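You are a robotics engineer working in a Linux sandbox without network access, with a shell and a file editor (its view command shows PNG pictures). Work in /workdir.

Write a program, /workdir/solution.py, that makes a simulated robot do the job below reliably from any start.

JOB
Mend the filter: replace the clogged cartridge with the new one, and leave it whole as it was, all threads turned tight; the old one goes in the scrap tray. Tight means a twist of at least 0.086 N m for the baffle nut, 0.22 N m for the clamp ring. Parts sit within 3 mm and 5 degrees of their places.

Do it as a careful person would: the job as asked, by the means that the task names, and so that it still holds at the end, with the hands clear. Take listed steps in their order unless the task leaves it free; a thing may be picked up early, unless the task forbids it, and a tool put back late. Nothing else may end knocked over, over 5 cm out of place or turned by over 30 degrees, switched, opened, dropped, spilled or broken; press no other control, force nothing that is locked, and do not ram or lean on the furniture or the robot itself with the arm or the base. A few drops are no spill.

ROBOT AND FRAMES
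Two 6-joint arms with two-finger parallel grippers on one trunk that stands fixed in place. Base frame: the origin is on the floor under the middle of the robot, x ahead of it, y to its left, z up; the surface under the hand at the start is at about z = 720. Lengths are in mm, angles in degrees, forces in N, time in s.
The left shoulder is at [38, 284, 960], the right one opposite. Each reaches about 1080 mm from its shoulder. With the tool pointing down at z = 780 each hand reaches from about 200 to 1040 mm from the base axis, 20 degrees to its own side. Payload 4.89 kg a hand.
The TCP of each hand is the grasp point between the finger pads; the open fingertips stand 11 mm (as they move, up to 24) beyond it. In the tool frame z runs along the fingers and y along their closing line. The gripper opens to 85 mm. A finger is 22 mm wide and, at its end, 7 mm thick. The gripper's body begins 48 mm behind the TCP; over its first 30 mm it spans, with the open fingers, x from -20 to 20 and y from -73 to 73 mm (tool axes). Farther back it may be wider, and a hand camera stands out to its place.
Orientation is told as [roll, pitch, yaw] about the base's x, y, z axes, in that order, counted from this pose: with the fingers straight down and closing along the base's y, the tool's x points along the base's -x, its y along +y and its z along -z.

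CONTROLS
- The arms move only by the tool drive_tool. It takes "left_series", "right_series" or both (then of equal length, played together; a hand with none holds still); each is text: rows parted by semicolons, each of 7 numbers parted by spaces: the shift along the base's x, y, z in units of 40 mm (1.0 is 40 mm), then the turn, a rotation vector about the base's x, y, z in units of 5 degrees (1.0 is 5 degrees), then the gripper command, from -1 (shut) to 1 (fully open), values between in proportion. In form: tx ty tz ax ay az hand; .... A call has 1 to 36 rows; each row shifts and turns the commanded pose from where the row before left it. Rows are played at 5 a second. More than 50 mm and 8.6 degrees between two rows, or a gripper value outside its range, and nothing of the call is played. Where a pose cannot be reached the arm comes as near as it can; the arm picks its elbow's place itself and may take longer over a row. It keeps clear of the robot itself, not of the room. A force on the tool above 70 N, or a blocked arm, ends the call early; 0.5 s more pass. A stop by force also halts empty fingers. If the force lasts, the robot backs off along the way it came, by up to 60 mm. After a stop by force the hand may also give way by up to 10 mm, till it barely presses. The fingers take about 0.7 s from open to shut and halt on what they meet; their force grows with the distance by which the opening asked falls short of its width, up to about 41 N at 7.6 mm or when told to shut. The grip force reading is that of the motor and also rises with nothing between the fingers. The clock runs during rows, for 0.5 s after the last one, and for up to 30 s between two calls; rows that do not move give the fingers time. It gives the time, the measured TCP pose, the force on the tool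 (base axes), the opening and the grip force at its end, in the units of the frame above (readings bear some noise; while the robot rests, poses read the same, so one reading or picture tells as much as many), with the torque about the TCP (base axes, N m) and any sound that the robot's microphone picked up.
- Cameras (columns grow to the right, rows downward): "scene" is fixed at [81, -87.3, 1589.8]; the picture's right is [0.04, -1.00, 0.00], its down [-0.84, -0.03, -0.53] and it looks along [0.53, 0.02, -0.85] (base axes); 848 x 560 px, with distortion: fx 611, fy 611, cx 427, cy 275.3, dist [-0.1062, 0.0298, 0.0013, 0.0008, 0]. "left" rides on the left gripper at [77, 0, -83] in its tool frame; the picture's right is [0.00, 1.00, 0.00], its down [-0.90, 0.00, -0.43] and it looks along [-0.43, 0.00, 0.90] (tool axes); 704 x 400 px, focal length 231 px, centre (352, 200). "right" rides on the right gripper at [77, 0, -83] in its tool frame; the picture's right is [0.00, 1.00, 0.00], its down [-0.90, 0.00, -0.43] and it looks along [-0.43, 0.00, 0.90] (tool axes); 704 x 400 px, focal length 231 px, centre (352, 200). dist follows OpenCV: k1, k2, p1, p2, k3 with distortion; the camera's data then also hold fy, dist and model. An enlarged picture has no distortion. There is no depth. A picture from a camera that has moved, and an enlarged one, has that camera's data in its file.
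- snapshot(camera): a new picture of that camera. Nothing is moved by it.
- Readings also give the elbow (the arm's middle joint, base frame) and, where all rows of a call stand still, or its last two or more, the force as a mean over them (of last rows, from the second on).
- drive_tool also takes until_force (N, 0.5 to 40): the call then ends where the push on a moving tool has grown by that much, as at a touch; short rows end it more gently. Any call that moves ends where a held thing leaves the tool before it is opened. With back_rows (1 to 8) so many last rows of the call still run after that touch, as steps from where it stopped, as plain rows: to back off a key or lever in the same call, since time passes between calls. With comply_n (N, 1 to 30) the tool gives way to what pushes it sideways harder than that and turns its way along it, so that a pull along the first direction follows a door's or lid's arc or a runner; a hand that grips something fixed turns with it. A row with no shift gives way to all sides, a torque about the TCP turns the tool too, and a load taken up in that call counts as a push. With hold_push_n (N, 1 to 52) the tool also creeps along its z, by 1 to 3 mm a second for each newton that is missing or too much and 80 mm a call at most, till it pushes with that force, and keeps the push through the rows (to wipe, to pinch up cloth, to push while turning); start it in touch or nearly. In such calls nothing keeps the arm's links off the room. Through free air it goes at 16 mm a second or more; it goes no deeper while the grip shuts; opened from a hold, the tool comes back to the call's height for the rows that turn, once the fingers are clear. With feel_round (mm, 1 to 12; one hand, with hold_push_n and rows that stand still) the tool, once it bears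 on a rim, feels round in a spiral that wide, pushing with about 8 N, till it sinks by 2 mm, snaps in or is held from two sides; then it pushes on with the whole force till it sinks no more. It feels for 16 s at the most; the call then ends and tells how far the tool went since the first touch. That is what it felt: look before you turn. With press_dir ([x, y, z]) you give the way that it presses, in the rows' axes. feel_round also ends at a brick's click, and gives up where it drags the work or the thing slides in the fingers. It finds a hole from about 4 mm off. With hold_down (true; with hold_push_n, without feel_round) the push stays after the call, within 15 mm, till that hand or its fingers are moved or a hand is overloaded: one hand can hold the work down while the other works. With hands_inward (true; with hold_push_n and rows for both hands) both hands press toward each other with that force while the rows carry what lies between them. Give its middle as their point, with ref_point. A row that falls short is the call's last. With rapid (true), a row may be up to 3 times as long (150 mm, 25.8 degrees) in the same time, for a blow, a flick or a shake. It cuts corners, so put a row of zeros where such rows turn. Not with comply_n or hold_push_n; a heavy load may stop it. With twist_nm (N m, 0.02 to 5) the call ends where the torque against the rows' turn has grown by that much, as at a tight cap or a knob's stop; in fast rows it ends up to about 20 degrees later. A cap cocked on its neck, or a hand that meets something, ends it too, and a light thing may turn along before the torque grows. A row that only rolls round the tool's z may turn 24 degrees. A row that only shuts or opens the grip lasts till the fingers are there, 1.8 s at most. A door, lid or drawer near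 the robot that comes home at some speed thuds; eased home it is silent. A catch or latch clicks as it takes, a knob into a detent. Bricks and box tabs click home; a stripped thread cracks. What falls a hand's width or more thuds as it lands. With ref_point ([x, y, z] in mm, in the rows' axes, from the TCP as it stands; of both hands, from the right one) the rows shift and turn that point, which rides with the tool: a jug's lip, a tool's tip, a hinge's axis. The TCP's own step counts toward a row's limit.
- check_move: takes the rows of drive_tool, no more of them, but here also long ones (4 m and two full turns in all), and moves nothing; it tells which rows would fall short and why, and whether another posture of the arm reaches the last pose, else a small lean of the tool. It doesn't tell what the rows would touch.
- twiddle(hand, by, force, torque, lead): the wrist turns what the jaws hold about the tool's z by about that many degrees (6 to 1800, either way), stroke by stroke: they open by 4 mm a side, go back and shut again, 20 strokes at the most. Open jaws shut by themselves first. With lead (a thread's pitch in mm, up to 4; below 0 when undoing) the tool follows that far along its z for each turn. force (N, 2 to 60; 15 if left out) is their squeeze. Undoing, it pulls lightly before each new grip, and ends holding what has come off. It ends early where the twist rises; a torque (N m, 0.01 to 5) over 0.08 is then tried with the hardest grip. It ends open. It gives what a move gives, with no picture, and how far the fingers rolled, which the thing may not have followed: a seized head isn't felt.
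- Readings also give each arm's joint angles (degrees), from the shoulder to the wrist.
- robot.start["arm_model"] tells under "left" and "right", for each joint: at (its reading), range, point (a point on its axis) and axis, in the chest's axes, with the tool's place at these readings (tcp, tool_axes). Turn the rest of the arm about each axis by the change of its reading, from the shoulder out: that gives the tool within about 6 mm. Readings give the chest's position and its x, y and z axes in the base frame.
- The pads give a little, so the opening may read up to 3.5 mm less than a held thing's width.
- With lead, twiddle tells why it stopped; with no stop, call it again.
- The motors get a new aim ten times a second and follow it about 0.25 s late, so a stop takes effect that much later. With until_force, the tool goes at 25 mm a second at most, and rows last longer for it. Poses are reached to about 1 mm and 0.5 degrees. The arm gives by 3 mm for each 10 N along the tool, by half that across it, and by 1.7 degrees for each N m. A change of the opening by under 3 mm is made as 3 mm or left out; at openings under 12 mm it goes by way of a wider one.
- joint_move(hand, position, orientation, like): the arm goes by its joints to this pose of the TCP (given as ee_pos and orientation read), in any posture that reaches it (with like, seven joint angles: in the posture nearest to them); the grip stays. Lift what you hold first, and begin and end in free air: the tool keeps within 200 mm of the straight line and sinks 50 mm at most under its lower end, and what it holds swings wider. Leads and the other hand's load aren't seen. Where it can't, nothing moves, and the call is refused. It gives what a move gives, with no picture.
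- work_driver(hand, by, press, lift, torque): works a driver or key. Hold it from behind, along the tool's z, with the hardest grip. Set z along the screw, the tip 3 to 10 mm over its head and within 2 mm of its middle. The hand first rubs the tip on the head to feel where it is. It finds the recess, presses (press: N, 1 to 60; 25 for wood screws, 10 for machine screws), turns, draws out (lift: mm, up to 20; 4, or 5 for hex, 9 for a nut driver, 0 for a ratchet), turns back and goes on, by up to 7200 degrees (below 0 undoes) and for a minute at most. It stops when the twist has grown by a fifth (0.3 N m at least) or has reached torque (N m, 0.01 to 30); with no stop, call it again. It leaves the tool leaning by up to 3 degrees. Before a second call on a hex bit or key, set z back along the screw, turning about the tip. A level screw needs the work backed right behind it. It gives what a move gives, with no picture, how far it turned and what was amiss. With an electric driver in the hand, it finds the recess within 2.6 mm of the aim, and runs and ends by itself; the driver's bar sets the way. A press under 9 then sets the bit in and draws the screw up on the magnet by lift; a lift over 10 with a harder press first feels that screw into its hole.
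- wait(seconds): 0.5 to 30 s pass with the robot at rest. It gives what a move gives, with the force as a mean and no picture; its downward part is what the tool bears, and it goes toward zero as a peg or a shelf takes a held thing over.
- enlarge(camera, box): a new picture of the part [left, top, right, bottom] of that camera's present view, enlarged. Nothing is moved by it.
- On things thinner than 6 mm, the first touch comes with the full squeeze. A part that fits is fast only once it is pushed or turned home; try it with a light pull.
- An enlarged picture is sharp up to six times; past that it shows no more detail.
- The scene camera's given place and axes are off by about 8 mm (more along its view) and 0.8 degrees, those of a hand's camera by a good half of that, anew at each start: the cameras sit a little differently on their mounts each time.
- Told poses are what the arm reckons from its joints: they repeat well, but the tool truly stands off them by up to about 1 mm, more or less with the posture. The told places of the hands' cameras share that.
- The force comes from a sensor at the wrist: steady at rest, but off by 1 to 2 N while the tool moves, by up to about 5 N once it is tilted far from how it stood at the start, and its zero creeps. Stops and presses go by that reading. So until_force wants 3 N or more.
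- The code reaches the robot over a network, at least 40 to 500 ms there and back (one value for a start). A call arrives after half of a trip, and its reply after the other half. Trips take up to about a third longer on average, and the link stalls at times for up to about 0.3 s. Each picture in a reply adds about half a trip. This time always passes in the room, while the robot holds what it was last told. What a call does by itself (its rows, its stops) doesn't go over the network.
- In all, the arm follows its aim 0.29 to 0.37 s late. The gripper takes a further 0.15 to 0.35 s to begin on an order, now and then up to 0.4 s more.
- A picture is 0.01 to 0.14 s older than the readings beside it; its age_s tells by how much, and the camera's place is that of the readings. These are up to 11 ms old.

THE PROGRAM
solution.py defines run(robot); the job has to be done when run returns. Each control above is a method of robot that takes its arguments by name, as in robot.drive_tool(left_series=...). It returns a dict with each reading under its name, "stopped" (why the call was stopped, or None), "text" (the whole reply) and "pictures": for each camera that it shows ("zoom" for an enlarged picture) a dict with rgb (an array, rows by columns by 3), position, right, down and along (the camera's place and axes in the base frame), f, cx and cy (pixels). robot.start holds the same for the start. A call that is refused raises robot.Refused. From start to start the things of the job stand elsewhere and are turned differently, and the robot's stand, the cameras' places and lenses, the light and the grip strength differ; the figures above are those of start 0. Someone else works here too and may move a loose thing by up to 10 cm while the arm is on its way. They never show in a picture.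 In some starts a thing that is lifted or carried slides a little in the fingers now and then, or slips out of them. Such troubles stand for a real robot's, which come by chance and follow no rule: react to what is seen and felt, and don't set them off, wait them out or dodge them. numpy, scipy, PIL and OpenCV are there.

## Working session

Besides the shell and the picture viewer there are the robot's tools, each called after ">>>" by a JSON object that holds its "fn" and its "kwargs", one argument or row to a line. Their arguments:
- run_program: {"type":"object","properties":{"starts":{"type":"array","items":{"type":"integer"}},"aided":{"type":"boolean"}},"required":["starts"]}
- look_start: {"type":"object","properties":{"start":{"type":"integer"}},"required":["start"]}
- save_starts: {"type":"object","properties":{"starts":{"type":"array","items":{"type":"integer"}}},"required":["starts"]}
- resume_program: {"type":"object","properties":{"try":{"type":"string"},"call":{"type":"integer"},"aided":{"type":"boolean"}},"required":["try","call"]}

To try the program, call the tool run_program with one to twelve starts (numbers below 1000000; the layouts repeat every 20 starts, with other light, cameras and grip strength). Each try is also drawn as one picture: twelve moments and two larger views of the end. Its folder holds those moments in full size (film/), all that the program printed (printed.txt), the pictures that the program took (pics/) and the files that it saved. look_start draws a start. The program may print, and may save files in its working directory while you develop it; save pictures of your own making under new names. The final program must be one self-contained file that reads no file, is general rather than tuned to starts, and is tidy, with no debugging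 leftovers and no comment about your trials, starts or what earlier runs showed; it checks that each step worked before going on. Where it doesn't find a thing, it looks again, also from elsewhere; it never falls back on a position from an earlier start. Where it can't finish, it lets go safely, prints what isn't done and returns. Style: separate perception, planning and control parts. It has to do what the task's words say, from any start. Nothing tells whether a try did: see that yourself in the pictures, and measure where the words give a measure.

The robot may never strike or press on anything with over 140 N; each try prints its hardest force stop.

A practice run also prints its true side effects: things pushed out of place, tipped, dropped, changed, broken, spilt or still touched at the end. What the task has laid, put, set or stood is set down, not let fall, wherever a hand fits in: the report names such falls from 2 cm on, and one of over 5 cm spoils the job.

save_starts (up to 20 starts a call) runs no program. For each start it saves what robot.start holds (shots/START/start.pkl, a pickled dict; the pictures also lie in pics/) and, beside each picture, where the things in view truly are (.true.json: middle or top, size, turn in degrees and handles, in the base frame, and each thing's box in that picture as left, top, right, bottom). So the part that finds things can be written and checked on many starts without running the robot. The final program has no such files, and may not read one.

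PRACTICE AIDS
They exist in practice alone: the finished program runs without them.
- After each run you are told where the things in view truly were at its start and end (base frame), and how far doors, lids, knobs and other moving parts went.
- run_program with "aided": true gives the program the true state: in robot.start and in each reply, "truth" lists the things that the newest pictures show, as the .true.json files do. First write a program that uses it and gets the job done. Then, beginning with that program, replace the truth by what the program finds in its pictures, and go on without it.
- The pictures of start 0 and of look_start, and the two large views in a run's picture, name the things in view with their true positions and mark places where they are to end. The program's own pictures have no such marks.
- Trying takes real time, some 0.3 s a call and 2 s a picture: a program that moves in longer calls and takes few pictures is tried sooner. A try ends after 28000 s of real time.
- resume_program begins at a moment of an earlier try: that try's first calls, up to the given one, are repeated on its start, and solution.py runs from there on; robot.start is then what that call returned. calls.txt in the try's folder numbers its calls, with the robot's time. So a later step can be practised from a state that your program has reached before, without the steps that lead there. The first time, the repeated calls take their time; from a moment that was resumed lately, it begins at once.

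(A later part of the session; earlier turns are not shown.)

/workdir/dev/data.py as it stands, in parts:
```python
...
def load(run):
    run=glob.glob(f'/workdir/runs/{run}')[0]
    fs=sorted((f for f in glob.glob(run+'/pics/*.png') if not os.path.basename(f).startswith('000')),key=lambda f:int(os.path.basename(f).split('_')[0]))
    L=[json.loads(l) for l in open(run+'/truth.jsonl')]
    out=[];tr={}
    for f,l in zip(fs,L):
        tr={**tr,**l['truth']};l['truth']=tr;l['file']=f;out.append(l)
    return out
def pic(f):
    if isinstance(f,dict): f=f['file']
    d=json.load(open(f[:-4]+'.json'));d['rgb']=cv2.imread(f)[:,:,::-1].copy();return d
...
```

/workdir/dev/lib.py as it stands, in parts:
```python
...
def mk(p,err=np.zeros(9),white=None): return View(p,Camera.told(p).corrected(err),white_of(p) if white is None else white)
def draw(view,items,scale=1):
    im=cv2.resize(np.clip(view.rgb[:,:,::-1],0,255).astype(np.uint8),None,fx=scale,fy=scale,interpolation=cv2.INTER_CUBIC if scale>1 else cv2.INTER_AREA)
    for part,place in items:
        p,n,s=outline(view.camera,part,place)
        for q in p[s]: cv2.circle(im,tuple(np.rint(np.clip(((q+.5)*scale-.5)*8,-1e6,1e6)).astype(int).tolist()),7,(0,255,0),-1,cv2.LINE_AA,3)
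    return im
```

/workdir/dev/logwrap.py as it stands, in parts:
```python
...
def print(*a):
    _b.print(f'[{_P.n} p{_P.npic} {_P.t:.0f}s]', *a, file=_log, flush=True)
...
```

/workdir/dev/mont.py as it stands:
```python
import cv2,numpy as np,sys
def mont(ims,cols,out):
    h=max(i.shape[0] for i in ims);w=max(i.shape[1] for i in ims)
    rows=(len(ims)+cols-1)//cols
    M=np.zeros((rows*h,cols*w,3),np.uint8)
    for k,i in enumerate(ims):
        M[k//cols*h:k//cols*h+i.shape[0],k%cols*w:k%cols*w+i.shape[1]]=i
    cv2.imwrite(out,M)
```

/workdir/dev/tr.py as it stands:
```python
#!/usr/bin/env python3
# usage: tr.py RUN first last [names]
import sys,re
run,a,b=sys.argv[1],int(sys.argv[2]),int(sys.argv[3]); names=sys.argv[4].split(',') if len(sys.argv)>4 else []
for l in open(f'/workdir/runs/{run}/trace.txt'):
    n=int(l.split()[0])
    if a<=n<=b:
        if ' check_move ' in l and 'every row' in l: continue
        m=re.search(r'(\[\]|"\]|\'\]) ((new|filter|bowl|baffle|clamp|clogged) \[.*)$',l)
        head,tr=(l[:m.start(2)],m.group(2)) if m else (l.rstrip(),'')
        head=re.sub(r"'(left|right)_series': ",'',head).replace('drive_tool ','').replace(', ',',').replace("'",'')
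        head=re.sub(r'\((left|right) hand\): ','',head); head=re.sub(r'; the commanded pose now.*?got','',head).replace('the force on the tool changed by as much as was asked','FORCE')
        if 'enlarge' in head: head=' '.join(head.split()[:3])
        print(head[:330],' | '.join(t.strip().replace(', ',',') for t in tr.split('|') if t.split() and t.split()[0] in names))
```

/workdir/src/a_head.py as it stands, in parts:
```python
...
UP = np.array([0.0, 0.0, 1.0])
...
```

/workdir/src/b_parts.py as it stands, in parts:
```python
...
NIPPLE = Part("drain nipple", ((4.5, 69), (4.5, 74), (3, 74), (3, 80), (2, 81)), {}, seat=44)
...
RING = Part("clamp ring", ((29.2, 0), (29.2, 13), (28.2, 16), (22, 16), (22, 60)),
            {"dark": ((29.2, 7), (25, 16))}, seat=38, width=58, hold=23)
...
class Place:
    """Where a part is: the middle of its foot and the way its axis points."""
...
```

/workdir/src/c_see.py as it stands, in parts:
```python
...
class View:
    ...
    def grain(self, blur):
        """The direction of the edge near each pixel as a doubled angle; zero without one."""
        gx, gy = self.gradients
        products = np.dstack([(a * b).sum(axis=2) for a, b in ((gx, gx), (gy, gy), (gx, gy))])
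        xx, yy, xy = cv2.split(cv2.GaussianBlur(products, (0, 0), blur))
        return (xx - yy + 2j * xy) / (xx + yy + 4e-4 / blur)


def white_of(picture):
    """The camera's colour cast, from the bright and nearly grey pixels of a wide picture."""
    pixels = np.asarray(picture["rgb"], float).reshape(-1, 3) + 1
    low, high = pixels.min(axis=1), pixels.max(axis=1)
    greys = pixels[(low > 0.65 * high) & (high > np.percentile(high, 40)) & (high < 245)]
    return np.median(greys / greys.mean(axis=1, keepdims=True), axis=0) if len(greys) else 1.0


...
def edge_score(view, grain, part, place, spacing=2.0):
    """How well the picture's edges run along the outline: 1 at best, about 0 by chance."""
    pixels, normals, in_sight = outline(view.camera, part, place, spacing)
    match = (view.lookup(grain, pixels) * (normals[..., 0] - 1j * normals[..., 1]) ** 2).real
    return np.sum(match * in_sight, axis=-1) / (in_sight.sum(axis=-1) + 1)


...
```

```bash
cd /workdir && for r in runs/019_start39 runs/020_start26 runs/017_start20 runs/016_start*; do n=$(grep -n "clamp \[[0-9, -]*77[2-9]\]" $r/trace.txt | head -1 | cut -d: -f1); echo $r; [ -n "$n" ] && dev/tr.py $(basename $r) $((n-1)) $((n+3)) clamp; done 2>&1 | head -40; grep -n "ring" dev/e_full.py | head -20
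```

```text
runs/019_start39
13 186.8 {1} [[624.9,50.1,825.5],[0.3,0.0,-0.2],[0.0,-1.2,-0.4],[0.18,0.01,-0.03],44.0,30.8] []  clamp [625,50,770] y-93 t0
14 187.8 {1} [[624.9,49.8,834.4],[0.3,-0.1,-0.2],[-0.5,0.2,-0.9],[-0.02,-0.06,0.0],44.0,30.5] []  clamp [625,50,778] y-93 t0
runs/020_start26
runs/017_start20
65 140.6 {1} [[581.3,-86.0,786.4],[0.0,-45.2,-60.0],[-1.0,2.7,0.9],[-0.02,-0.36,0.24],58.4,22.6] []  clamp [583,-89,770] y-32 t0
66 144.7 {16} [[581.2,-93.0,789.3],[-0.1,-45.0,59.6],[-1.4,-0.3,0.2],[0.05,-0.12,-0.1],58.4,22.1] []  clamp [583,-90,773] y87 t0
67 146.1 {2,until_force: 4} [[580.7,-93.0,786.7],[-0.1,-45.0,59.6],[-1.5,-0.4,1.0],[0.05,-0.14,-0.14],57.6,21.8] ["stopped in row 2 FORCE"]  clamp [583,-89,771] y92 t1
68 147.5 {1} [[580.6,-93.0,786.7],[-0.1,-45.0,59.6],[-1.6,-0.2,0.5],[0.02,-0.12,-0.12],78.0,0.1] []  clamp [583,-89,770] y92 t0
69 148.7 {2} [[563.7,-123.0,820.8],[-0.1,-45.0,60.1],[-1.2,0.0,0.7],[-0.03,-0.08,-0.11],78.0,0.1] []  clamp [583,-89,770] y92 t0
grep: runs/016_start0/trace.txt: No such file or directory
runs/016_start0
grep: runs/016_start1/trace.txt: No such file or directory
runs/016_start1
grep: runs/016_start11/trace.txt: No such file or directory
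runs/016_start11
grep: runs/016_start12/trace.txt: No such file or directory
runs/016_start12
grep: runs/016_start2/trace.txt: No such file or directory
runs/016_start2
grep: runs/016_start3/trace.txt: No such file or directory
runs/016_start3
grep: runs/016_start4/trace.txt: No such file or directory
runs/016_start4
grep: runs/016_start5/trace.txt: No such file or directory
runs/016_start5
grep: runs/016_start6/trace.txt: No such file or directory
runs/016_start6
grep: runs/016_start7/trace.txt: No such file or directory
runs/016_start7
grep: runs/016_start8/trace.txt: No such file or directory
runs/016_start8
grep: runs/016_start9/trace.txt: No such file or directory
runs/016_start9
17:    H.show('ring off');T('ring');assert '770' in truth(H.last,['ring'])
23:        H.go(c+[0,0,z+lift],step=10,until_force=15);T('bowl','ring',name)
58:    H.go([500,60,880]);H.go([500,60,775]);H.grip(0);H.go([500,60,920]);H.go(c+[0,0,920]);H.show('over');T('bowl','ring');H.rel([0,0,-104],step=4,until_force=6);H.show('guard on');T('bowl','ring')
59:    H.grip(75);H.go(c+[0,0,880]);T('bowl','ring')
63:        H.grip(0,1);H.rel([0,0,-1.5 if k<2 else 0]);r=arc(60,-60,1.5,twist_nm=.3);H.show('ring');T('ring','bowl')
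```

```bash
cd /workdir && cat dev/lib.py dev/data.py dev/m.py; ls runs/022_start22 runs/022_start22/pics | head -30
```

```text
import sys;sys.path.insert(0,'/workdir/dev')
import glob,time,pickle
for _f in sorted(glob.glob('/workdir/src/*.py')): exec(compile(open(_f).read(),_f,'exec'))
from data import *;from mont import *
np.set_printoptions(suppress=True, precision=2, linewidth=200)
def mk(p,err=np.zeros(9),white=None): return View(p,Camera.told(p).corrected(err),white_of(p) if white is None else white)
def draw(view,items,scale=1):
    im=cv2.resize(np.clip(view.rgb[:,:,::-1],0,255).astype(np.uint8),None,fx=scale,fy=scale,interpolation=cv2.INTER_CUBIC if scale>1 else cv2.INTER_AREA)
    for part,place in items:
        p,n,s=outline(view.camera,part,place)
        for q in p[s]: cv2.circle(im,tuple(np.rint(np.clip(((q+.5)*scale-.5)*8,-1e6,1e6)).astype(int).tolist()),7,(0,255,0),-1,cv2.LINE_AA,3)
    return im
import json,glob,os,cv2,numpy as np
def load(run):
    run=glob.glob(f'/workdir/runs/{run}')[0]
    fs=sorted((f for f in glob.glob(run+'/pics/*.png') if not os.path.basename(f).startswith('000')),key=lambda f:int(os.path.basename(f).split('_')[0]))
    L=[json.loads(l) for l in open(run+'/truth.jsonl')]
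    out=[];tr={}
    for f,l in zip(fs,L):
        tr={**tr,**l['truth']};l['truth']=tr;l['file']=f;out.append(l)
    return out
def pic(f):
    if isinstance(f,dict): f=f['file']
    d=json.load(open(f[:-4]+'.json'));d['rgb']=cv2.imread(f)[:,:,::-1].copy();return d
def poses(run):
    run=glob.glob(f'/workdir/runs/{run}')[0];P={};last=None
    import re
    for l in open(run+'/trace.txt'):
        m=re.search(r'\[\[([^\]]*)\], \[([^\]]*)\]',l)
        if m and l.split()[2] not in('enlarge','snapshot'): last=np.array(eval(m.group(1)+','+m.group(2)))
        P[int(l.split()[0])]=last
    return P
import sys,glob,os
sys.path.insert(0,'/workdir/dev')
from mont import *
# usage: m.py run pattern cols scale
run=sys.argv[1]
run=sorted(glob.glob('/workdir/runs/*'))[-1] if run=='-' else glob.glob(f'/workdir/runs/{run}*')[0]
f=[]
for p in sys.argv[2].split(','): f+=sorted(x for x in glob.glob(f'{run}/pics/{p}*.png')+glob.glob(f'{run}/{p}*.png')+glob.glob(f'{run}/{p}*.jpg') if not os.path.basename(x).startswith(('000','film')) or p.startswith('000'))
sc=float(sys.argv[4]) if len(sys.argv)>4 else 1
ims=[]
for x in f:
    i=cv2.resize(cv2.imread(x),None,fx=sc,fy=sc,interpolation=cv2.INTER_AREA);cv2.putText(i,os.path.basename(x)[:-4],(5,15),0,.5,(0,255,0),1);ims.append(i)
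mont(ims,int(sys.argv[3]),'/workdir/dev/m.png')
runs/022_start22:
calls.txt
film
film.png
log.txt
pics
printed.txt
solution.py
trace.txt
truth.jsonl

runs/022_start22/pics:
000_left.json
000_left.png
000_right.json
000_right.png
000_scene.json
000_scene.png
005_zoom.json
005_zoom.png
014_zoom.json
014_zoom.png
019_zoom.json
019_zoom.png
024_zoom.json
024_zoom.png
028_zoom.json
028_zoom.png
033_zoom.json
033_zoom.png
```

```bash
cd /workdir && cat >> dev/lib.py <<'EOF'
import re as _re
def calib(run):
    t=open(glob.glob(f'/workdir/runs/{run}')[0]+'/log.txt').read()
    m=_re.findall(r'solve_mount.*?array\((\[.*?\])\), array\((\[.*?\])\)',t)[-1]
    return np.array(eval(m[0])),np.array(eval(m[1]))-118*UP
def runview(run,n):
    d=glob.glob(f'/workdir/runs/{run}')[0];err,axis=calib(run)
    side=_re.findall(r'handiest_side\s+-> (\w+)',open(d+'/log.txt').read())[-1]
    return mk(pic(load(run)[n-1]),err,white_of(pic(f'{d}/pics/000_{side}.png'))),axis
EOF
cat > /tmp/v.py <<'EOF'
exec(open('/workdir/dev/lib.py').read())
ims=[]
for run,n,rise in (('022_start22',13,4.5),('022_start22',56,0),('022_start20',13,4.5),('022_start29',13,4.5)):
    v,axis=runview(run,n)
    ims.append(draw(v,[(RING,Place(axis+(RING.seat+rise)*UP,UP))]))
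    print([round(float(edge_score(v,v.grain(1.3),RING,Place(axis+(RING.seat+r)*UP,UP))),2) for r in np.arange(-2,10,.5)])
v,axis=runview('022_start22',18);ims.append(draw(v,[(NIPPLE,Place(axis+(NIPPLE.seat+0)*UP,UP))]))
v,axis=runview('022_start22',48);ims.append(draw(v,[]))
mont(ims,2,'/workdir/dev/m.png')
EOF
python3 /tmp/v.py; dev/tr.py 022_start22 405 423 filter;  dev/tr.py 022_start22 299 395 baffle | cut -c1-200
```

```text
[0.16, 0.17, 0.18, 0.22, 0.25, 0.26, 0.25, 0.29, 0.31, 0.34, 0.39, 0.47, 0.54, 0.52, 0.46, 0.33, 0.27, 0.23, 0.21, 0.24, 0.24, 0.21, 0.16, 0.14]
[0.26, 0.31, 0.37, 0.45, 0.46, 0.44, 0.36, 0.31, 0.3, 0.29, 0.31, 0.31, 0.29, 0.23, 0.18, 0.17, 0.16, 0.14, 0.12, 0.11, 0.1, 0.08, 0.08, 0.09]
[0.12, 0.13, 0.17, 0.22, 0.24, 0.24, 0.24, 0.26, 0.28, 0.31, 0.36, 0.44, 0.51, 0.49, 0.43, 0.31, 0.24, 0.2, 0.2, 0.24, 0.24, 0.22, 0.19, 0.16]
[0.16, 0.16, 0.16, 0.2, 0.23, 0.24, 0.2, 0.22, 0.27, 0.29, 0.36, 0.47, 0.56, 0.54, 0.49, 0.35, 0.27, 0.22, 0.21, 0.25, 0.25, 0.22, 0.19, 0.16]
405 761.0 {2,until_force: 12} [[625.3,-110.2,784.6],[0.1,0.0,0.2],[0.5,0.4,-0.4],[-0.04,0.08,-0.04],38.9,36.9] []  filter [625,-111,770] y-90 t0
407 765.0 {13} [[725.4,0.7,891.0],[0.1,0.0,0.2],[-0.1,-0.3,-0.6],[0.05,-0.02,-0.03],38.9,36.6] []  filter [725,0,877] y-90 t0
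408 765.0 enlarge filter [725,0,877] y-90 t0
410 768.0 {3} [[725.0,0.8,890.4],[-0.2,0.4,-0.3],[-0.5,-0.5,-0.4],[0.08,-0.07,-0.03],38.9,36.8] []  filter [725,0,876] y-90 t1
411 769.0 {1} [[725.3,0.9,888.9],[-0.2,0.4,0.2],[-0.3,0.0,-0.3],[0.0,-0.02,-0.03],38.9,36.6] []  filter [725,0,875] y-90 t1
412 770.0 {1} [[726.2,0.2,890.2],[-0.2,0.4,0.2],[-0.3,0.2,0.0],[-0.03,-0.03,-0.03],38.9,36.2] []  filter [726,-1,876] y-90 t1
413 771.0 {1} [[725.6,0.8,890.0],[0.2,0.7,-0.3],[0.6,-0.4,-0.4],[0.06,0.1,-0.03],38.9,36.9] []  filter [725,0,876] y-90 t1
414 774.8 {14,until_force: 5} [[725.5,0.7,823.3],[0.1,0.0,-0.3],[-0.2,0.0,-0.3],[0.01,-0.02,-0.04],38.9,36.5] ["stopped in row 14 FORCE"]  filter [726,0,809] y-90 t0
415 774.8 enlarge filter [726,0,809] y-90 t0
416 776.8 {1,until_force: 10} [[725.3,0.7,821.8],[-0.2,0.4,0.2],[0.9,0.3,-0.3],[-0.03,0.14,-0.02],38.9,36.3] []  filter [726,0,807] y-90 t1
417 778.8 {7,until_force: 10} [[725.8,0.7,819.0],[-0.2,0.4,0.2],[-0.2,-0.1,1.6],[0.01,-0.01,-0.02],38.9,36.5] ["stopped in row 6 FORCE"]  filter [726,0,805] y-90 t1
418 779.8 {1} [[725.8,0.7,819.0],[0.1,0.5,0.2],[0.1,0.2,1.0],[-0.02,0.04,-0.02],38.9,36.5] []  filter [726,0,805] y-90 t1
419 781.1 {1} [[725.8,0.7,819.1],[0.2,0.6,0.2],[0.3,0.2,0.0],[-0.01,0.05,-0.03],52.8,0.1] []  filter [726,0,804] y-90 t0
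420 782.9 {5} [[726.3,1.1,882.6],[0.2,0.7,0.2],[-0.3,0.2,0.3],[-0.04,-0.03,-0.05],52.8,0.1] []  filter [726,0,804] y-90 t0
422 784.5 {3} [[725.5,0.7,910.8],[-0.2,0.2,0.2],[0.2,-0.1,0.0],[0.03,0.04,-0.05],85.3,0.1] []  filter [726,0,804] y-90 t0
423 784.5 enlarge filter [726,0,804] y-90 t0
299 528.8 enlarge baffle [726,-1,835] y92 t0
301 531.3 {3} [[724.7,0.7,855.1],[0.0,0.6,112.5],[0.6,0.5,-0.1],[-0.04,0.09,-0.03],21.5,37.1] []  baffle [725,0,835] y92 t1
302 532.8 {3,until_force: 5} [[724.5,0.5,842.0],[0.0,0.6,112.5],[-0.2,-0.3,0.6],[0.05,-0.02,-0.01],21.5,36.8] []  baffle [725,0,821] y92 t1
303 534.6 {7,until_force: 5} [[724.4,0.7,838.9],[-0.2,0.5,112.4],[0.3,0.9,0.0],[0.04,-0.05,-0.02],21.5,36.8] ["stopped in row 6 FORCE"]  baffle [725,0,818] y93 t0
305 542.1 {30,twist_nm: 0.06} [[724.7,1.0,838.0],[-0.2,0.6,-127.4],[-0.2,0.6,-3.0],[-0.04,-0.01,-0.02],21.2,36.9] []  baffle [725,0,817] y-145 t0
306 543.5 {1} [[724.7,1.0,838.7],[-0.2,0.6,-127.3],[0.2,0.0,0.4],[0.01,0.03,-0.02],35.1,0.1] []  baffle [725,0,817] y-145 t0
307 549.4 {26,rapid: True} [[724.8,0.9,837.3],[0.2,0.1,172.6],[0.3,-0.8,-0.2],[0.13,0.05,-0.01],35.7,0.0] []  baffle [725,0,817] y-145 t0
308 550.8 {1} [[724.8,0.7,837.4],[0.2,0.0,172.5],[0.2,-0.9,0.4],[0.05,0.04,-0.02],21.2,37.0] []  baffle [725,0,817] y-144 t0
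309 552.2 {4,until_force: 3.5} [[724.8,0.7,837.4],[0.1,0.0,172.5],[0.1,-0.5,1.1],[0.07,0.03,-0.01],21.2,36.6] ["stopped in row 3 FORCE"]  baffle [725,0,817] y-144 t0
310 560.2 {36,twist_nm: 0.06} [[724.7,1.2,836.7],[-0.3,0.2,-104.3],[-1.1,2.7,-0.6],[0.03,0.09,-0.02],21.2,36.7] []  baffle [725,0,816] y-61 t0
311 562.4 {3,twist_nm: 0.06} [[724.8,1.1,836.6],[-0.1,0.1,-127.4],[-0.5,0.8,-0.6],[-0.06,-0.1,-0.03],21.2,37.4] []  baffle [725,0,816] y-84 t0
312 564.6 {1} [[724.6,0.8,837.2],[-0.1,0.0,-127.4],[0.6,-0.1,-0.3],[0.03,0.09,-0.02],35.1,0.1] []  baffle [725,0,816] y-84 t0
313 570.7 {26,rapid: True} [[724.2,0.5,837.0],[-0.1,-0.1,172.9],[0.5,-0.3,-0.2],[0.05,0.09,-0.02],35.1,0.0] []  baffle [725,0,816] y-84 t0
314 571.7 {1} [[724.2,0.5,837.1],[-0.1,-0.1,172.8],[0.5,-0.3,-0.2],[0.05,0.08,-0.02],35.1,0.1] []  baffle [725,0,816] y-84 t0
315 572.7 {1} [[724.3,0.5,836.0],[-0.1,-0.1,172.2],[0.6,0.1,0.2],[-0.01,0.09,-0.01],35.1,0.1] []  baffle [725,0,816] y-84 t0
316 574.1 {1} [[724.3,0.6,836.4],[-0.1,-0.1,172.2],[0.8,0.0,0.1],[0.04,0.1,-0.01],21.2,36.1] []  baffle [725,0,816] y-83 t0
317 575.4 {4,until_force: 3.5} [[724.3,0.6,836.4],[-0.1,-0.1,172.3],[0.6,-0.3,0.6],[0.03,0.11,0.0],21.2,36.8] ["stopped in row 3 FORCE"]  baffle [725,0,816] y-84 t0
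318 583.4 {36,twist_nm: 0.06} [[724.4,0.6,835.8],[0.2,0.1,-104.6],[1.1,0.5,-0.2],[-0.02,0.17,-0.01],21.2,36.7] []  baffle [725,0,816] y-1 t0
319 585.6 {3,twist_nm: 0.06} [[724.3,0.6,835.7],[0.2,0.1,-127.5],[0.3,0.4,0.4],[-0.02,-0.01,-0.03],21.2,36.2] []  baffle [725,0,816] y-24 t0
320 587.9 {1} [[724.6,0.7,836.5],[0.2,0.1,-127.4],[0.4,-0.1,-0.3],[0.03,0.07,-0.01],35.1,0.1] []  baffle [725,0,816] y-24 t0
321 593.9 {26,rapid: True} [[724.8,0.6,835.9],[0.4,0.2,172.7],[0.2,0.0,-0.2],[0.01,0.04,-0.03],35.7,0.2] []  baffle [725,0,816] y-24 t0
322 595.5 {1} [[724.8,0.7,836.0],[0.3,0.2,172.6],[-0.3,0.2,0.6],[0.03,0.03,-0.01],21.2,36.8] []  baffle [725,0,816] y-24 t0
323 596.9 {4,until_force: 3.5} [[724.8,0.7,836.0],[0.3,0.2,172.6],[-0.2,0.1,0.7],[0.05,-0.03,-0.02],21.2,36.4] ["stopped in row 4 FORCE"]  baffle [725,0,816] y-24 t0
324 606.1 {36,twist_nm: 0.06} [[724.6,1.2,835.1],[0.1,0.4,-104.3],[0.5,0.1,0.1],[0.03,0.04,-0.03],21.2,37.0] []  baffle [725,0,815] y59 t0
325 608.3 {3,twist_nm: 0.06} [[724.7,1.1,835.1],[0.1,0.3,-127.3],[0.1,0.6,-2.3],[-0.05,0.04,-0.03],21.2,36.9] []  baffle [725,0,815] y36 t0
326 610.6 {1} [[724.5,1.2,836.3],[0.1,0.3,-127.3],[0.1,0.3,0.2],[-0.04,0.02,-0.02],35.1,0.0] []  baffle [725,0,815] y36 t0
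327 616.6 {26,rapid: True} [[724.0,0.6,835.2],[-0.4,-0.3,172.8],[0.7,-0.1,-0.2],[0.04,0.11,-0.03],35.1,0.1] []  baffle [725,0,815] y36 t0
328 618.0 {1} [[724.0,0.7,835.3],[-0.4,-0.2,172.7],[0.7,0.9,-0.2],[0.04,0.06,-0.03],21.2,37.0] []  baffle [725,0,815] y36 t0
329 619.3 {3,until_force: 3.5} [[724.0,0.8,835.3],[-0.3,-0.1,172.7],[0.7,0.1,-0.1],[0.04,0.07,-0.02],21.2,37.3] ["stopped in row 3 FORCE"]  baffle [725,0,815] y37 t0
330 628.1 {36,twist_nm: 0.06} [[724.4,0.4,834.4],[-0.3,0.0,-104.5],[0.3,0.4,-0.1],[0.0,0.02,-0.04],21.2,36.2] []  baffle [725,0,814] y120 t0
331 630.4 {3,twist_nm: 0.06} [[724.3,0.5,834.3],[-0.3,0.0,-127.6],[0.3,0.4,-1.7],[0.0,0.06,-0.04],21.2,36.6] []  baffle [725,0,814] y97 t0
332 632.8 {1} [[724.2,0.4,835.2],[-0.3,0.0,-127.6],[0.4,0.4,0.1],[-0.05,0.08,-0.01],35.1,0.1] []  baffle [725,0,814] y97 t0
333 638.8 {26,rapid: True} [[724.2,0.3,834.0],[0.3,0.1,172.4],[0.7,0.0,-0.3],[0.03,0.11,-0.02],35.1,0.1] []  baffle [725,0,814] y97 t0
334 640.3 {1} [[724.5,0.9,834.3],[0.2,0.1,172.2],[-0.7,2.1,0.9],[0.06,-0.06,-0.03],21.2,36.3] []  baffle [725,0,814] y97 t0
335 641.7 {2,until_force: 3.5} [[724.5,0.9,834.3],[0.2,0.1,172.2],[-0.3,0.9,0.1],[0.04,-0.05,-0.01],21.2,36.8] ["stopped in row 2 FORCE"]  baffle [725,0,814] y97 t0
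336 650.9 {36,twist_nm: 0.06} [[724.5,0.7,833.4],[0.1,0.0,-104.0],[0.5,0.7,0.6],[-0.03,0.07,-0.04],21.2,36.8] []  baffle [725,0,813] y-180 t0
337 653.6 {3,twist_nm: 0.06} [[724.5,0.7,833.4],[0.0,0.0,-127.1],[0.1,1.2,-2.4],[-0.12,0.02,-0.04],21.2,36.9] []  baffle [725,0,813] y157 t0
338 655.8 {1} [[724.4,1.0,834.2],[0.0,-0.1,-127.0],[0.2,0.4,0.1],[-0.04,0.05,-0.02],35.1,0.0] []  baffle [725,0,813] y157 t0
339 661.8 {26,rapid: True} [[724.5,0.4,833.8],[-0.1,0.0,172.9],[-0.2,0.2,-0.7],[-0.02,-0.02,-0.03],35.1,0.0] []  baffle [725,0,813] y157 t0
340 662.8 {1} [[724.5,0.4,834.0],[-0.1,0.0,172.7],[-0.6,0.3,-0.6],[-0.03,-0.07,-0.02],35.1,0.0] []  baffle [725,0,813] y157 t0
341 663.8 {1} [[724.3,0.5,832.7],[-0.1,0.0,172.7],[0.1,0.1,-1.0],[0.0,0.02,-0.02],35.1,0.0] []  baffle [725,0,813] y157 t0
342 665.2 {1} [[724.3,0.8,832.8],[-0.1,0.0,172.7],[0.2,-0.4,-0.1],[0.02,0.05,-0.03],21.2,37.1] []  baffle [725,0,813] y157 t0
343 666.6 {2,until_force: 3.5} [[724.4,0.8,832.8],[-0.1,0.0,172.7],[-0.4,-0.1,0.1],[0.09,0.06,-0.01],21.2,36.4] ["stopped in row 2 FORCE"]  baffle [725,0,813] y157 t0
344 675.4 {36,twist_nm: 0.06} [[724.6,0.6,832.1],[-0.1,-0.1,-104.6],[-0.1,1.0,-2.6],[-0.13,-0.01,-0.03],21.2,37.0] []  baffle [725,0,812] y-120 t0
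345 676.8 {3,twist_nm: 0.06} [[724.6,0.6,832.0],[0.0,-0.1,-127.7],[-0.3,0.2,-3.9],[-0.02,0.02,-0.03],21.2,36.1] []  baffle [725,0,812] y-143 t0
346 679.4 {1} [[724.6,1.0,831.1],[0.0,-0.1,-127.7],[0.8,0.4,0.2],[-0.04,0.13,-0.02],35.7,0.0] []  baffle [725,0,812] y-143 t0
347 685.4 {26,rapid: True} [[724.2,0.8,833.1],[0.1,0.0,172.4],[0.4,-0.5,0.1],[0.08,0.07,-0.02],35.7,0.0] []  baffle [725,0,812] y-143 t0
348 686.4 {1} [[724.2,0.8,833.1],[0.1,0.0,172.4],[0.3,-0.4,0.2],[0.07,0.06,-0.02],35.7,0.1] []  baffle [725,0,812] y-143 t0
349 687.4 {1} [[725.1,1.5,832.0],[0.1,0.0,172.4],[0.3,0.3,0.5],[-0.03,0.05,-0.02],35.7,0.0] []  baffle [725,0,812] y-143 t0
350 688.4 {1} [[724.4,0.5,831.8],[0.1,0.0,172.4],[0.4,0.0,0.3],[0.01,0.08,-0.02],35.7,0.1] []  baffle [725,0,812] y-143 t0
351 689.8 {1} [[724.5,0.6,832.0],[0.0,0.0,172.4],[0.5,0.3,0.4],[0.08,0.1,-0.02],21.2,36.3] []  baffle [725,0,812] y-143 t0
352 690.8 {1,until_force: 3.5} [[724.5,0.6,832.0],[0.1,0.0,172.4],[-0.2,0.0,2.9],[0.06,0.08,-0.01],21.2,36.3] []  baffle [725,0,812] y-143 t0
353 695.4 {36,twist_nm: 0.06} [[724.8,0.7,831.7],[0.0,0.0,46.2],[0.3,0.2,0.2],[0.01,0.01,-0.1],21.2,36.6] [stopped in row 18 the torque grew by the amount asked; the commanded pose is now the measured
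354 696.9 {1} [[724.8,0.7,831.7],[0.0,0.0,46.3],[0.3,0.1,-0.2],[0.01,0.06,-0.02],35.7,0.0] []  baffle [725,0,812] y91 t0
355 698.2 {3} [[724.4,0.9,870.2],[0.0,-0.1,46.3],[0.1,0.5,-0.1],[-0.05,0.04,-0.04],35.7,0.0] []  baffle [725,0,812] y91 t0
357 700.9 {8} [[724.7,0.9,884.7],[-0.1,-0.2,0.4],[0.0,-0.4,-0.5],[0.07,0.0,-0.02],85.3,0.1] []  baffle [725,0,812] y91 t0
358 700.9 enlarge baffle [725,0,812] y91 t0
360 705.2 {8} [[724.6,0.7,861.8],[0.0,0.1,47.8],[0.6,0.7,-0.5],[-0.09,0.09,-0.01],35.7,0.0] []  baffle [725,0,812] y91 t0
361 707.2 {6,until_force: 8} [[724.8,0.6,831.5],[0.0,0.1,47.7],[0.5,0.4,0.9],[-0.05,0.08,-0.02],35.7,0.1] []  baffle [725,0,812] y91 t0
362 708.4 {2} [[724.9,0.7,831.6],[-0.1,0.1,47.7],[0.5,0.3,1.0],[-0.03,0.08,-0.03],35.7,0.0] []  baffle [725,0,812] y91 t0
363 709.6 {2} [[724.9,0.7,831.6],[-0.1,0.1,47.7],[0.5,0.2,1.0],[-0.02,0.08,-0.02],35.7,0.0] []  baffle [725,0,812] y91 t0
364 711.1 {1} [[724.7,0.8,831.8],[0.0,0.1,47.2],[-0.3,0.6,0.5],[0.01,-0.06,-0.03],21.2,37.1] []  baffle [725,0,812] y91 t0
365 712.1 {1} [[724.8,0.8,831.8],[0.0,0.1,44.3],[-0.8,1.0,-0.3],[-0.09,-0.05,0.07],21.2,36.7] []  baffle [725,0,812] y88 t0
366 713.3 {2} [[724.8,0.7,831.8],[0.0,0.1,44.2],[-0.4,-0.4,0.1],[-0.06,-0.06,0.03],21.2,37.3] []  baffle [725,0,812] y88 t0
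367 714.5 {2} [[724.7,0.8,831.8],[0.0,0.1,44.2],[1.1,0.5,-0.9],[0.03,0.11,-0.02],21.2,37.4] []  baffle [725,0,812] y88 t0
368 715.5 {1} [[724.7,0.7,831.8],[0.0,0.1,40.7],[0.1,0.1,0.1],[0.04,0.02,0.1],21.2,36.8] []  baffle [725,0,812] y84 t0
369 716.7 {2} [[724.8,0.7,831.9],[0.0,0.1,40.6],[-0.6,-0.4,0.4],[0.02,-0.05,0.01],21.2,36.7] []  baffle [725,0,812] y84 t0
370 717.8 {2} [[724.7,0.7,831.9],[-0.1,0.1,40.5],[0.7,-0.5,-0.1],[0.02,0.03,-0.01],21.2,36.7] []  baffle [725,0,812] y84 t0
371 718.8 {1} [[724.7,0.7,831.9],[0.0,0.0,37.1],[-1.0,0.5,1.2],[-0.16,-0.09,0.12],21.2,37.2] []  baffle [725,0,812] y81 t0
372 720.0 {2} [[724.8,0.7,831.9],[0.0,0.1,37.0],[-0.4,1.0,0.3],[0.01,0.04,0.01],21.2,36.9] []  baffle [725,0,812] y81 t0
373 721.2 {2} [[724.7,0.7,832.0],[-0.1,0.0,36.9],[0.7,0.2,0.4],[0.03,0.08,0.02],21.2,37.0] []  baffle [725,0,812] y80 t0
374 722.2 {1} [[724.8,0.7,832.0],[0.0,0.1,34.0],[1.4,1.7,0.6],[-0.09,0.2,0.16],21.2,36.9] []  baffle [725,0,812] y78 t0
375 723.4 {2} [[724.8,0.7,832.0],[0.0,0.1,33.7],[0.1,1.9,0.8],[-0.2,0.06,0.12],21.2,36.9] []  baffle [725,0,812] y77 t0
376 724.6 {2} [[724.8,0.7,832.0],[0.0,0.1,33.6],[1.8,0.5,0.7],[-0.2,0.13,0.04],21.2,36.7] []  baffle [725,0,812] y77 t0
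377 725.6 {1} [[724.8,0.7,832.0],[0.0,0.2,30.4],[-0.1,-0.3,1.9],[-0.01,0.1,0.17],21.2,37.0] []  baffle [725,0,812] y74 t0
378 726.8 {2} [[724.8,0.7,832.0],[0.0,0.1,30.2],[-0.2,-0.2,1.7],[0.14,0.18,0.04],21.2,36.9] []  baffle [725,0,812] y74 t0
379 728.0 {2} [[724.8,0.7,832.0],[0.0,0.1,30.1],[0.5,0.5,1.0],[-0.2,-0.05,0.04],21.2,37.2] []  baffle [725,0,812] y74 t0
380 729.0 {1} [[724.8,0.7,832.0],[0.0,0.1,26.9],[0.4,-0.2,0.6],[0.02,0.01,0.24],21.2,36.8] []  baffle [725,0,812] y71 t0
381 730.4 {2} [[724.7,0.9,832.0],[0.0,0.1,26.6],[0.1,-0.6,0.9],[0.26,0.14,0.02],21.2,36.8] []  baffle [725,0,812] y71 t0
382 731.5 {2} [[724.7,0.9,832.0],[0.0,0.1,26.5],[0.9,-0.2,0.6],[-0.13,-0.09,0.06],21.2,37.0] []  baffle [725,0,812] y71 t0
383 732.5 {1} [[724.7,0.9,832.0],[0.0,0.1,23.4],[-0.1,-0.1,0.0],[0.08,-0.02,0.22],21.2,36.6] []  baffle [725,0,812] y69 t0
384 733.7 {2} [[724.7,0.9,832.0],[0.0,0.1,23.2],[0.2,1.0,0.0],[-0.18,-0.01,0.11],21.2,36.6] []  baffle [725,0,812] y69 t0
385 734.9 {2} [[724.7,0.9,832.0],[0.0,0.1,23.1],[0.1,-1.5,0.7],[-0.05,-0.03,0.04],21.2,36.8] []  baffle [725,0,812] y69 t0
386 735.9 {1} [[724.7,0.8,832.0],[0.0,0.1,19.9],[-0.8,-0.2,1.1],[0.12,-0.01,0.27],21.2,37.2] []  baffle [725,0,812] y67 t0
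387 737.1 {2} [[724.7,0.8,832.1],[0.0,0.1,19.6],[0.2,-0.9,1.1],[-0.04,0.06,0.1],21.2,37.3] []  baffle [725,0,812] y66 t0
388 738.3 {2} [[724.7,0.8,832.1],[0.0,0.1,19.5],[0.4,-1.1,1.0],[-0.07,-0.01,0.07],21.2,36.7] []  baffle [725,0,812] y66 t0
389 739.4 {1} [[724.7,0.8,832.1],[0.0,0.1,16.6],[0.1,0.1,0.7],[-0.04,-0.01,0.36],21.5,37.2] []  baffle [725,0,812] y65 t0
390 740.5 {2} [[724.7,0.8,832.1],[0.0,0.0,16.2],[0.7,1.4,0.5],[-0.19,-0.04,0.25],21.5,36.5] []  baffle [725,0,812] y64 t0
391 741.7 {2} [[724.7,0.8,832.1],[0.1,0.1,16.1],[0.9,1.0,0.3],[-0.3,-0.04,0.16],21.5,36.7] []  baffle [725,0,812] y64 t0
392 743.1 {1} [[724.7,0.8,832.1],[0.0,0.1,16.1],[0.2,0.3,0.6],[-0.04,0.02,-0.02],35.7,0.1] []  baffle [725,0,812] y64 t0
393 744.3 {2} [[724.7,0.8,832.1],[0.0,0.1,16.1],[0.1,0.2,0.5],[-0.03,0.02,-0.02],35.7,0.0] []  baffle [725,0,812] y64 t0
394 745.5 {2} [[724.7,0.8,832.1],[0.0,0.1,16.1],[0.2,0.1,0.5],[-0.01,0.03,-0.02],35.7,0.1] []  baffle [725,0,812] y64 t0
395 746.8 {3} [[724.7,0.8,861.4],[0.0,0.1,16.1],[0.0,0.6,-0.8],[-0.07,0.02,-0.04],35.7,0.1] []  baffle [725,0,812] y64 t0
```

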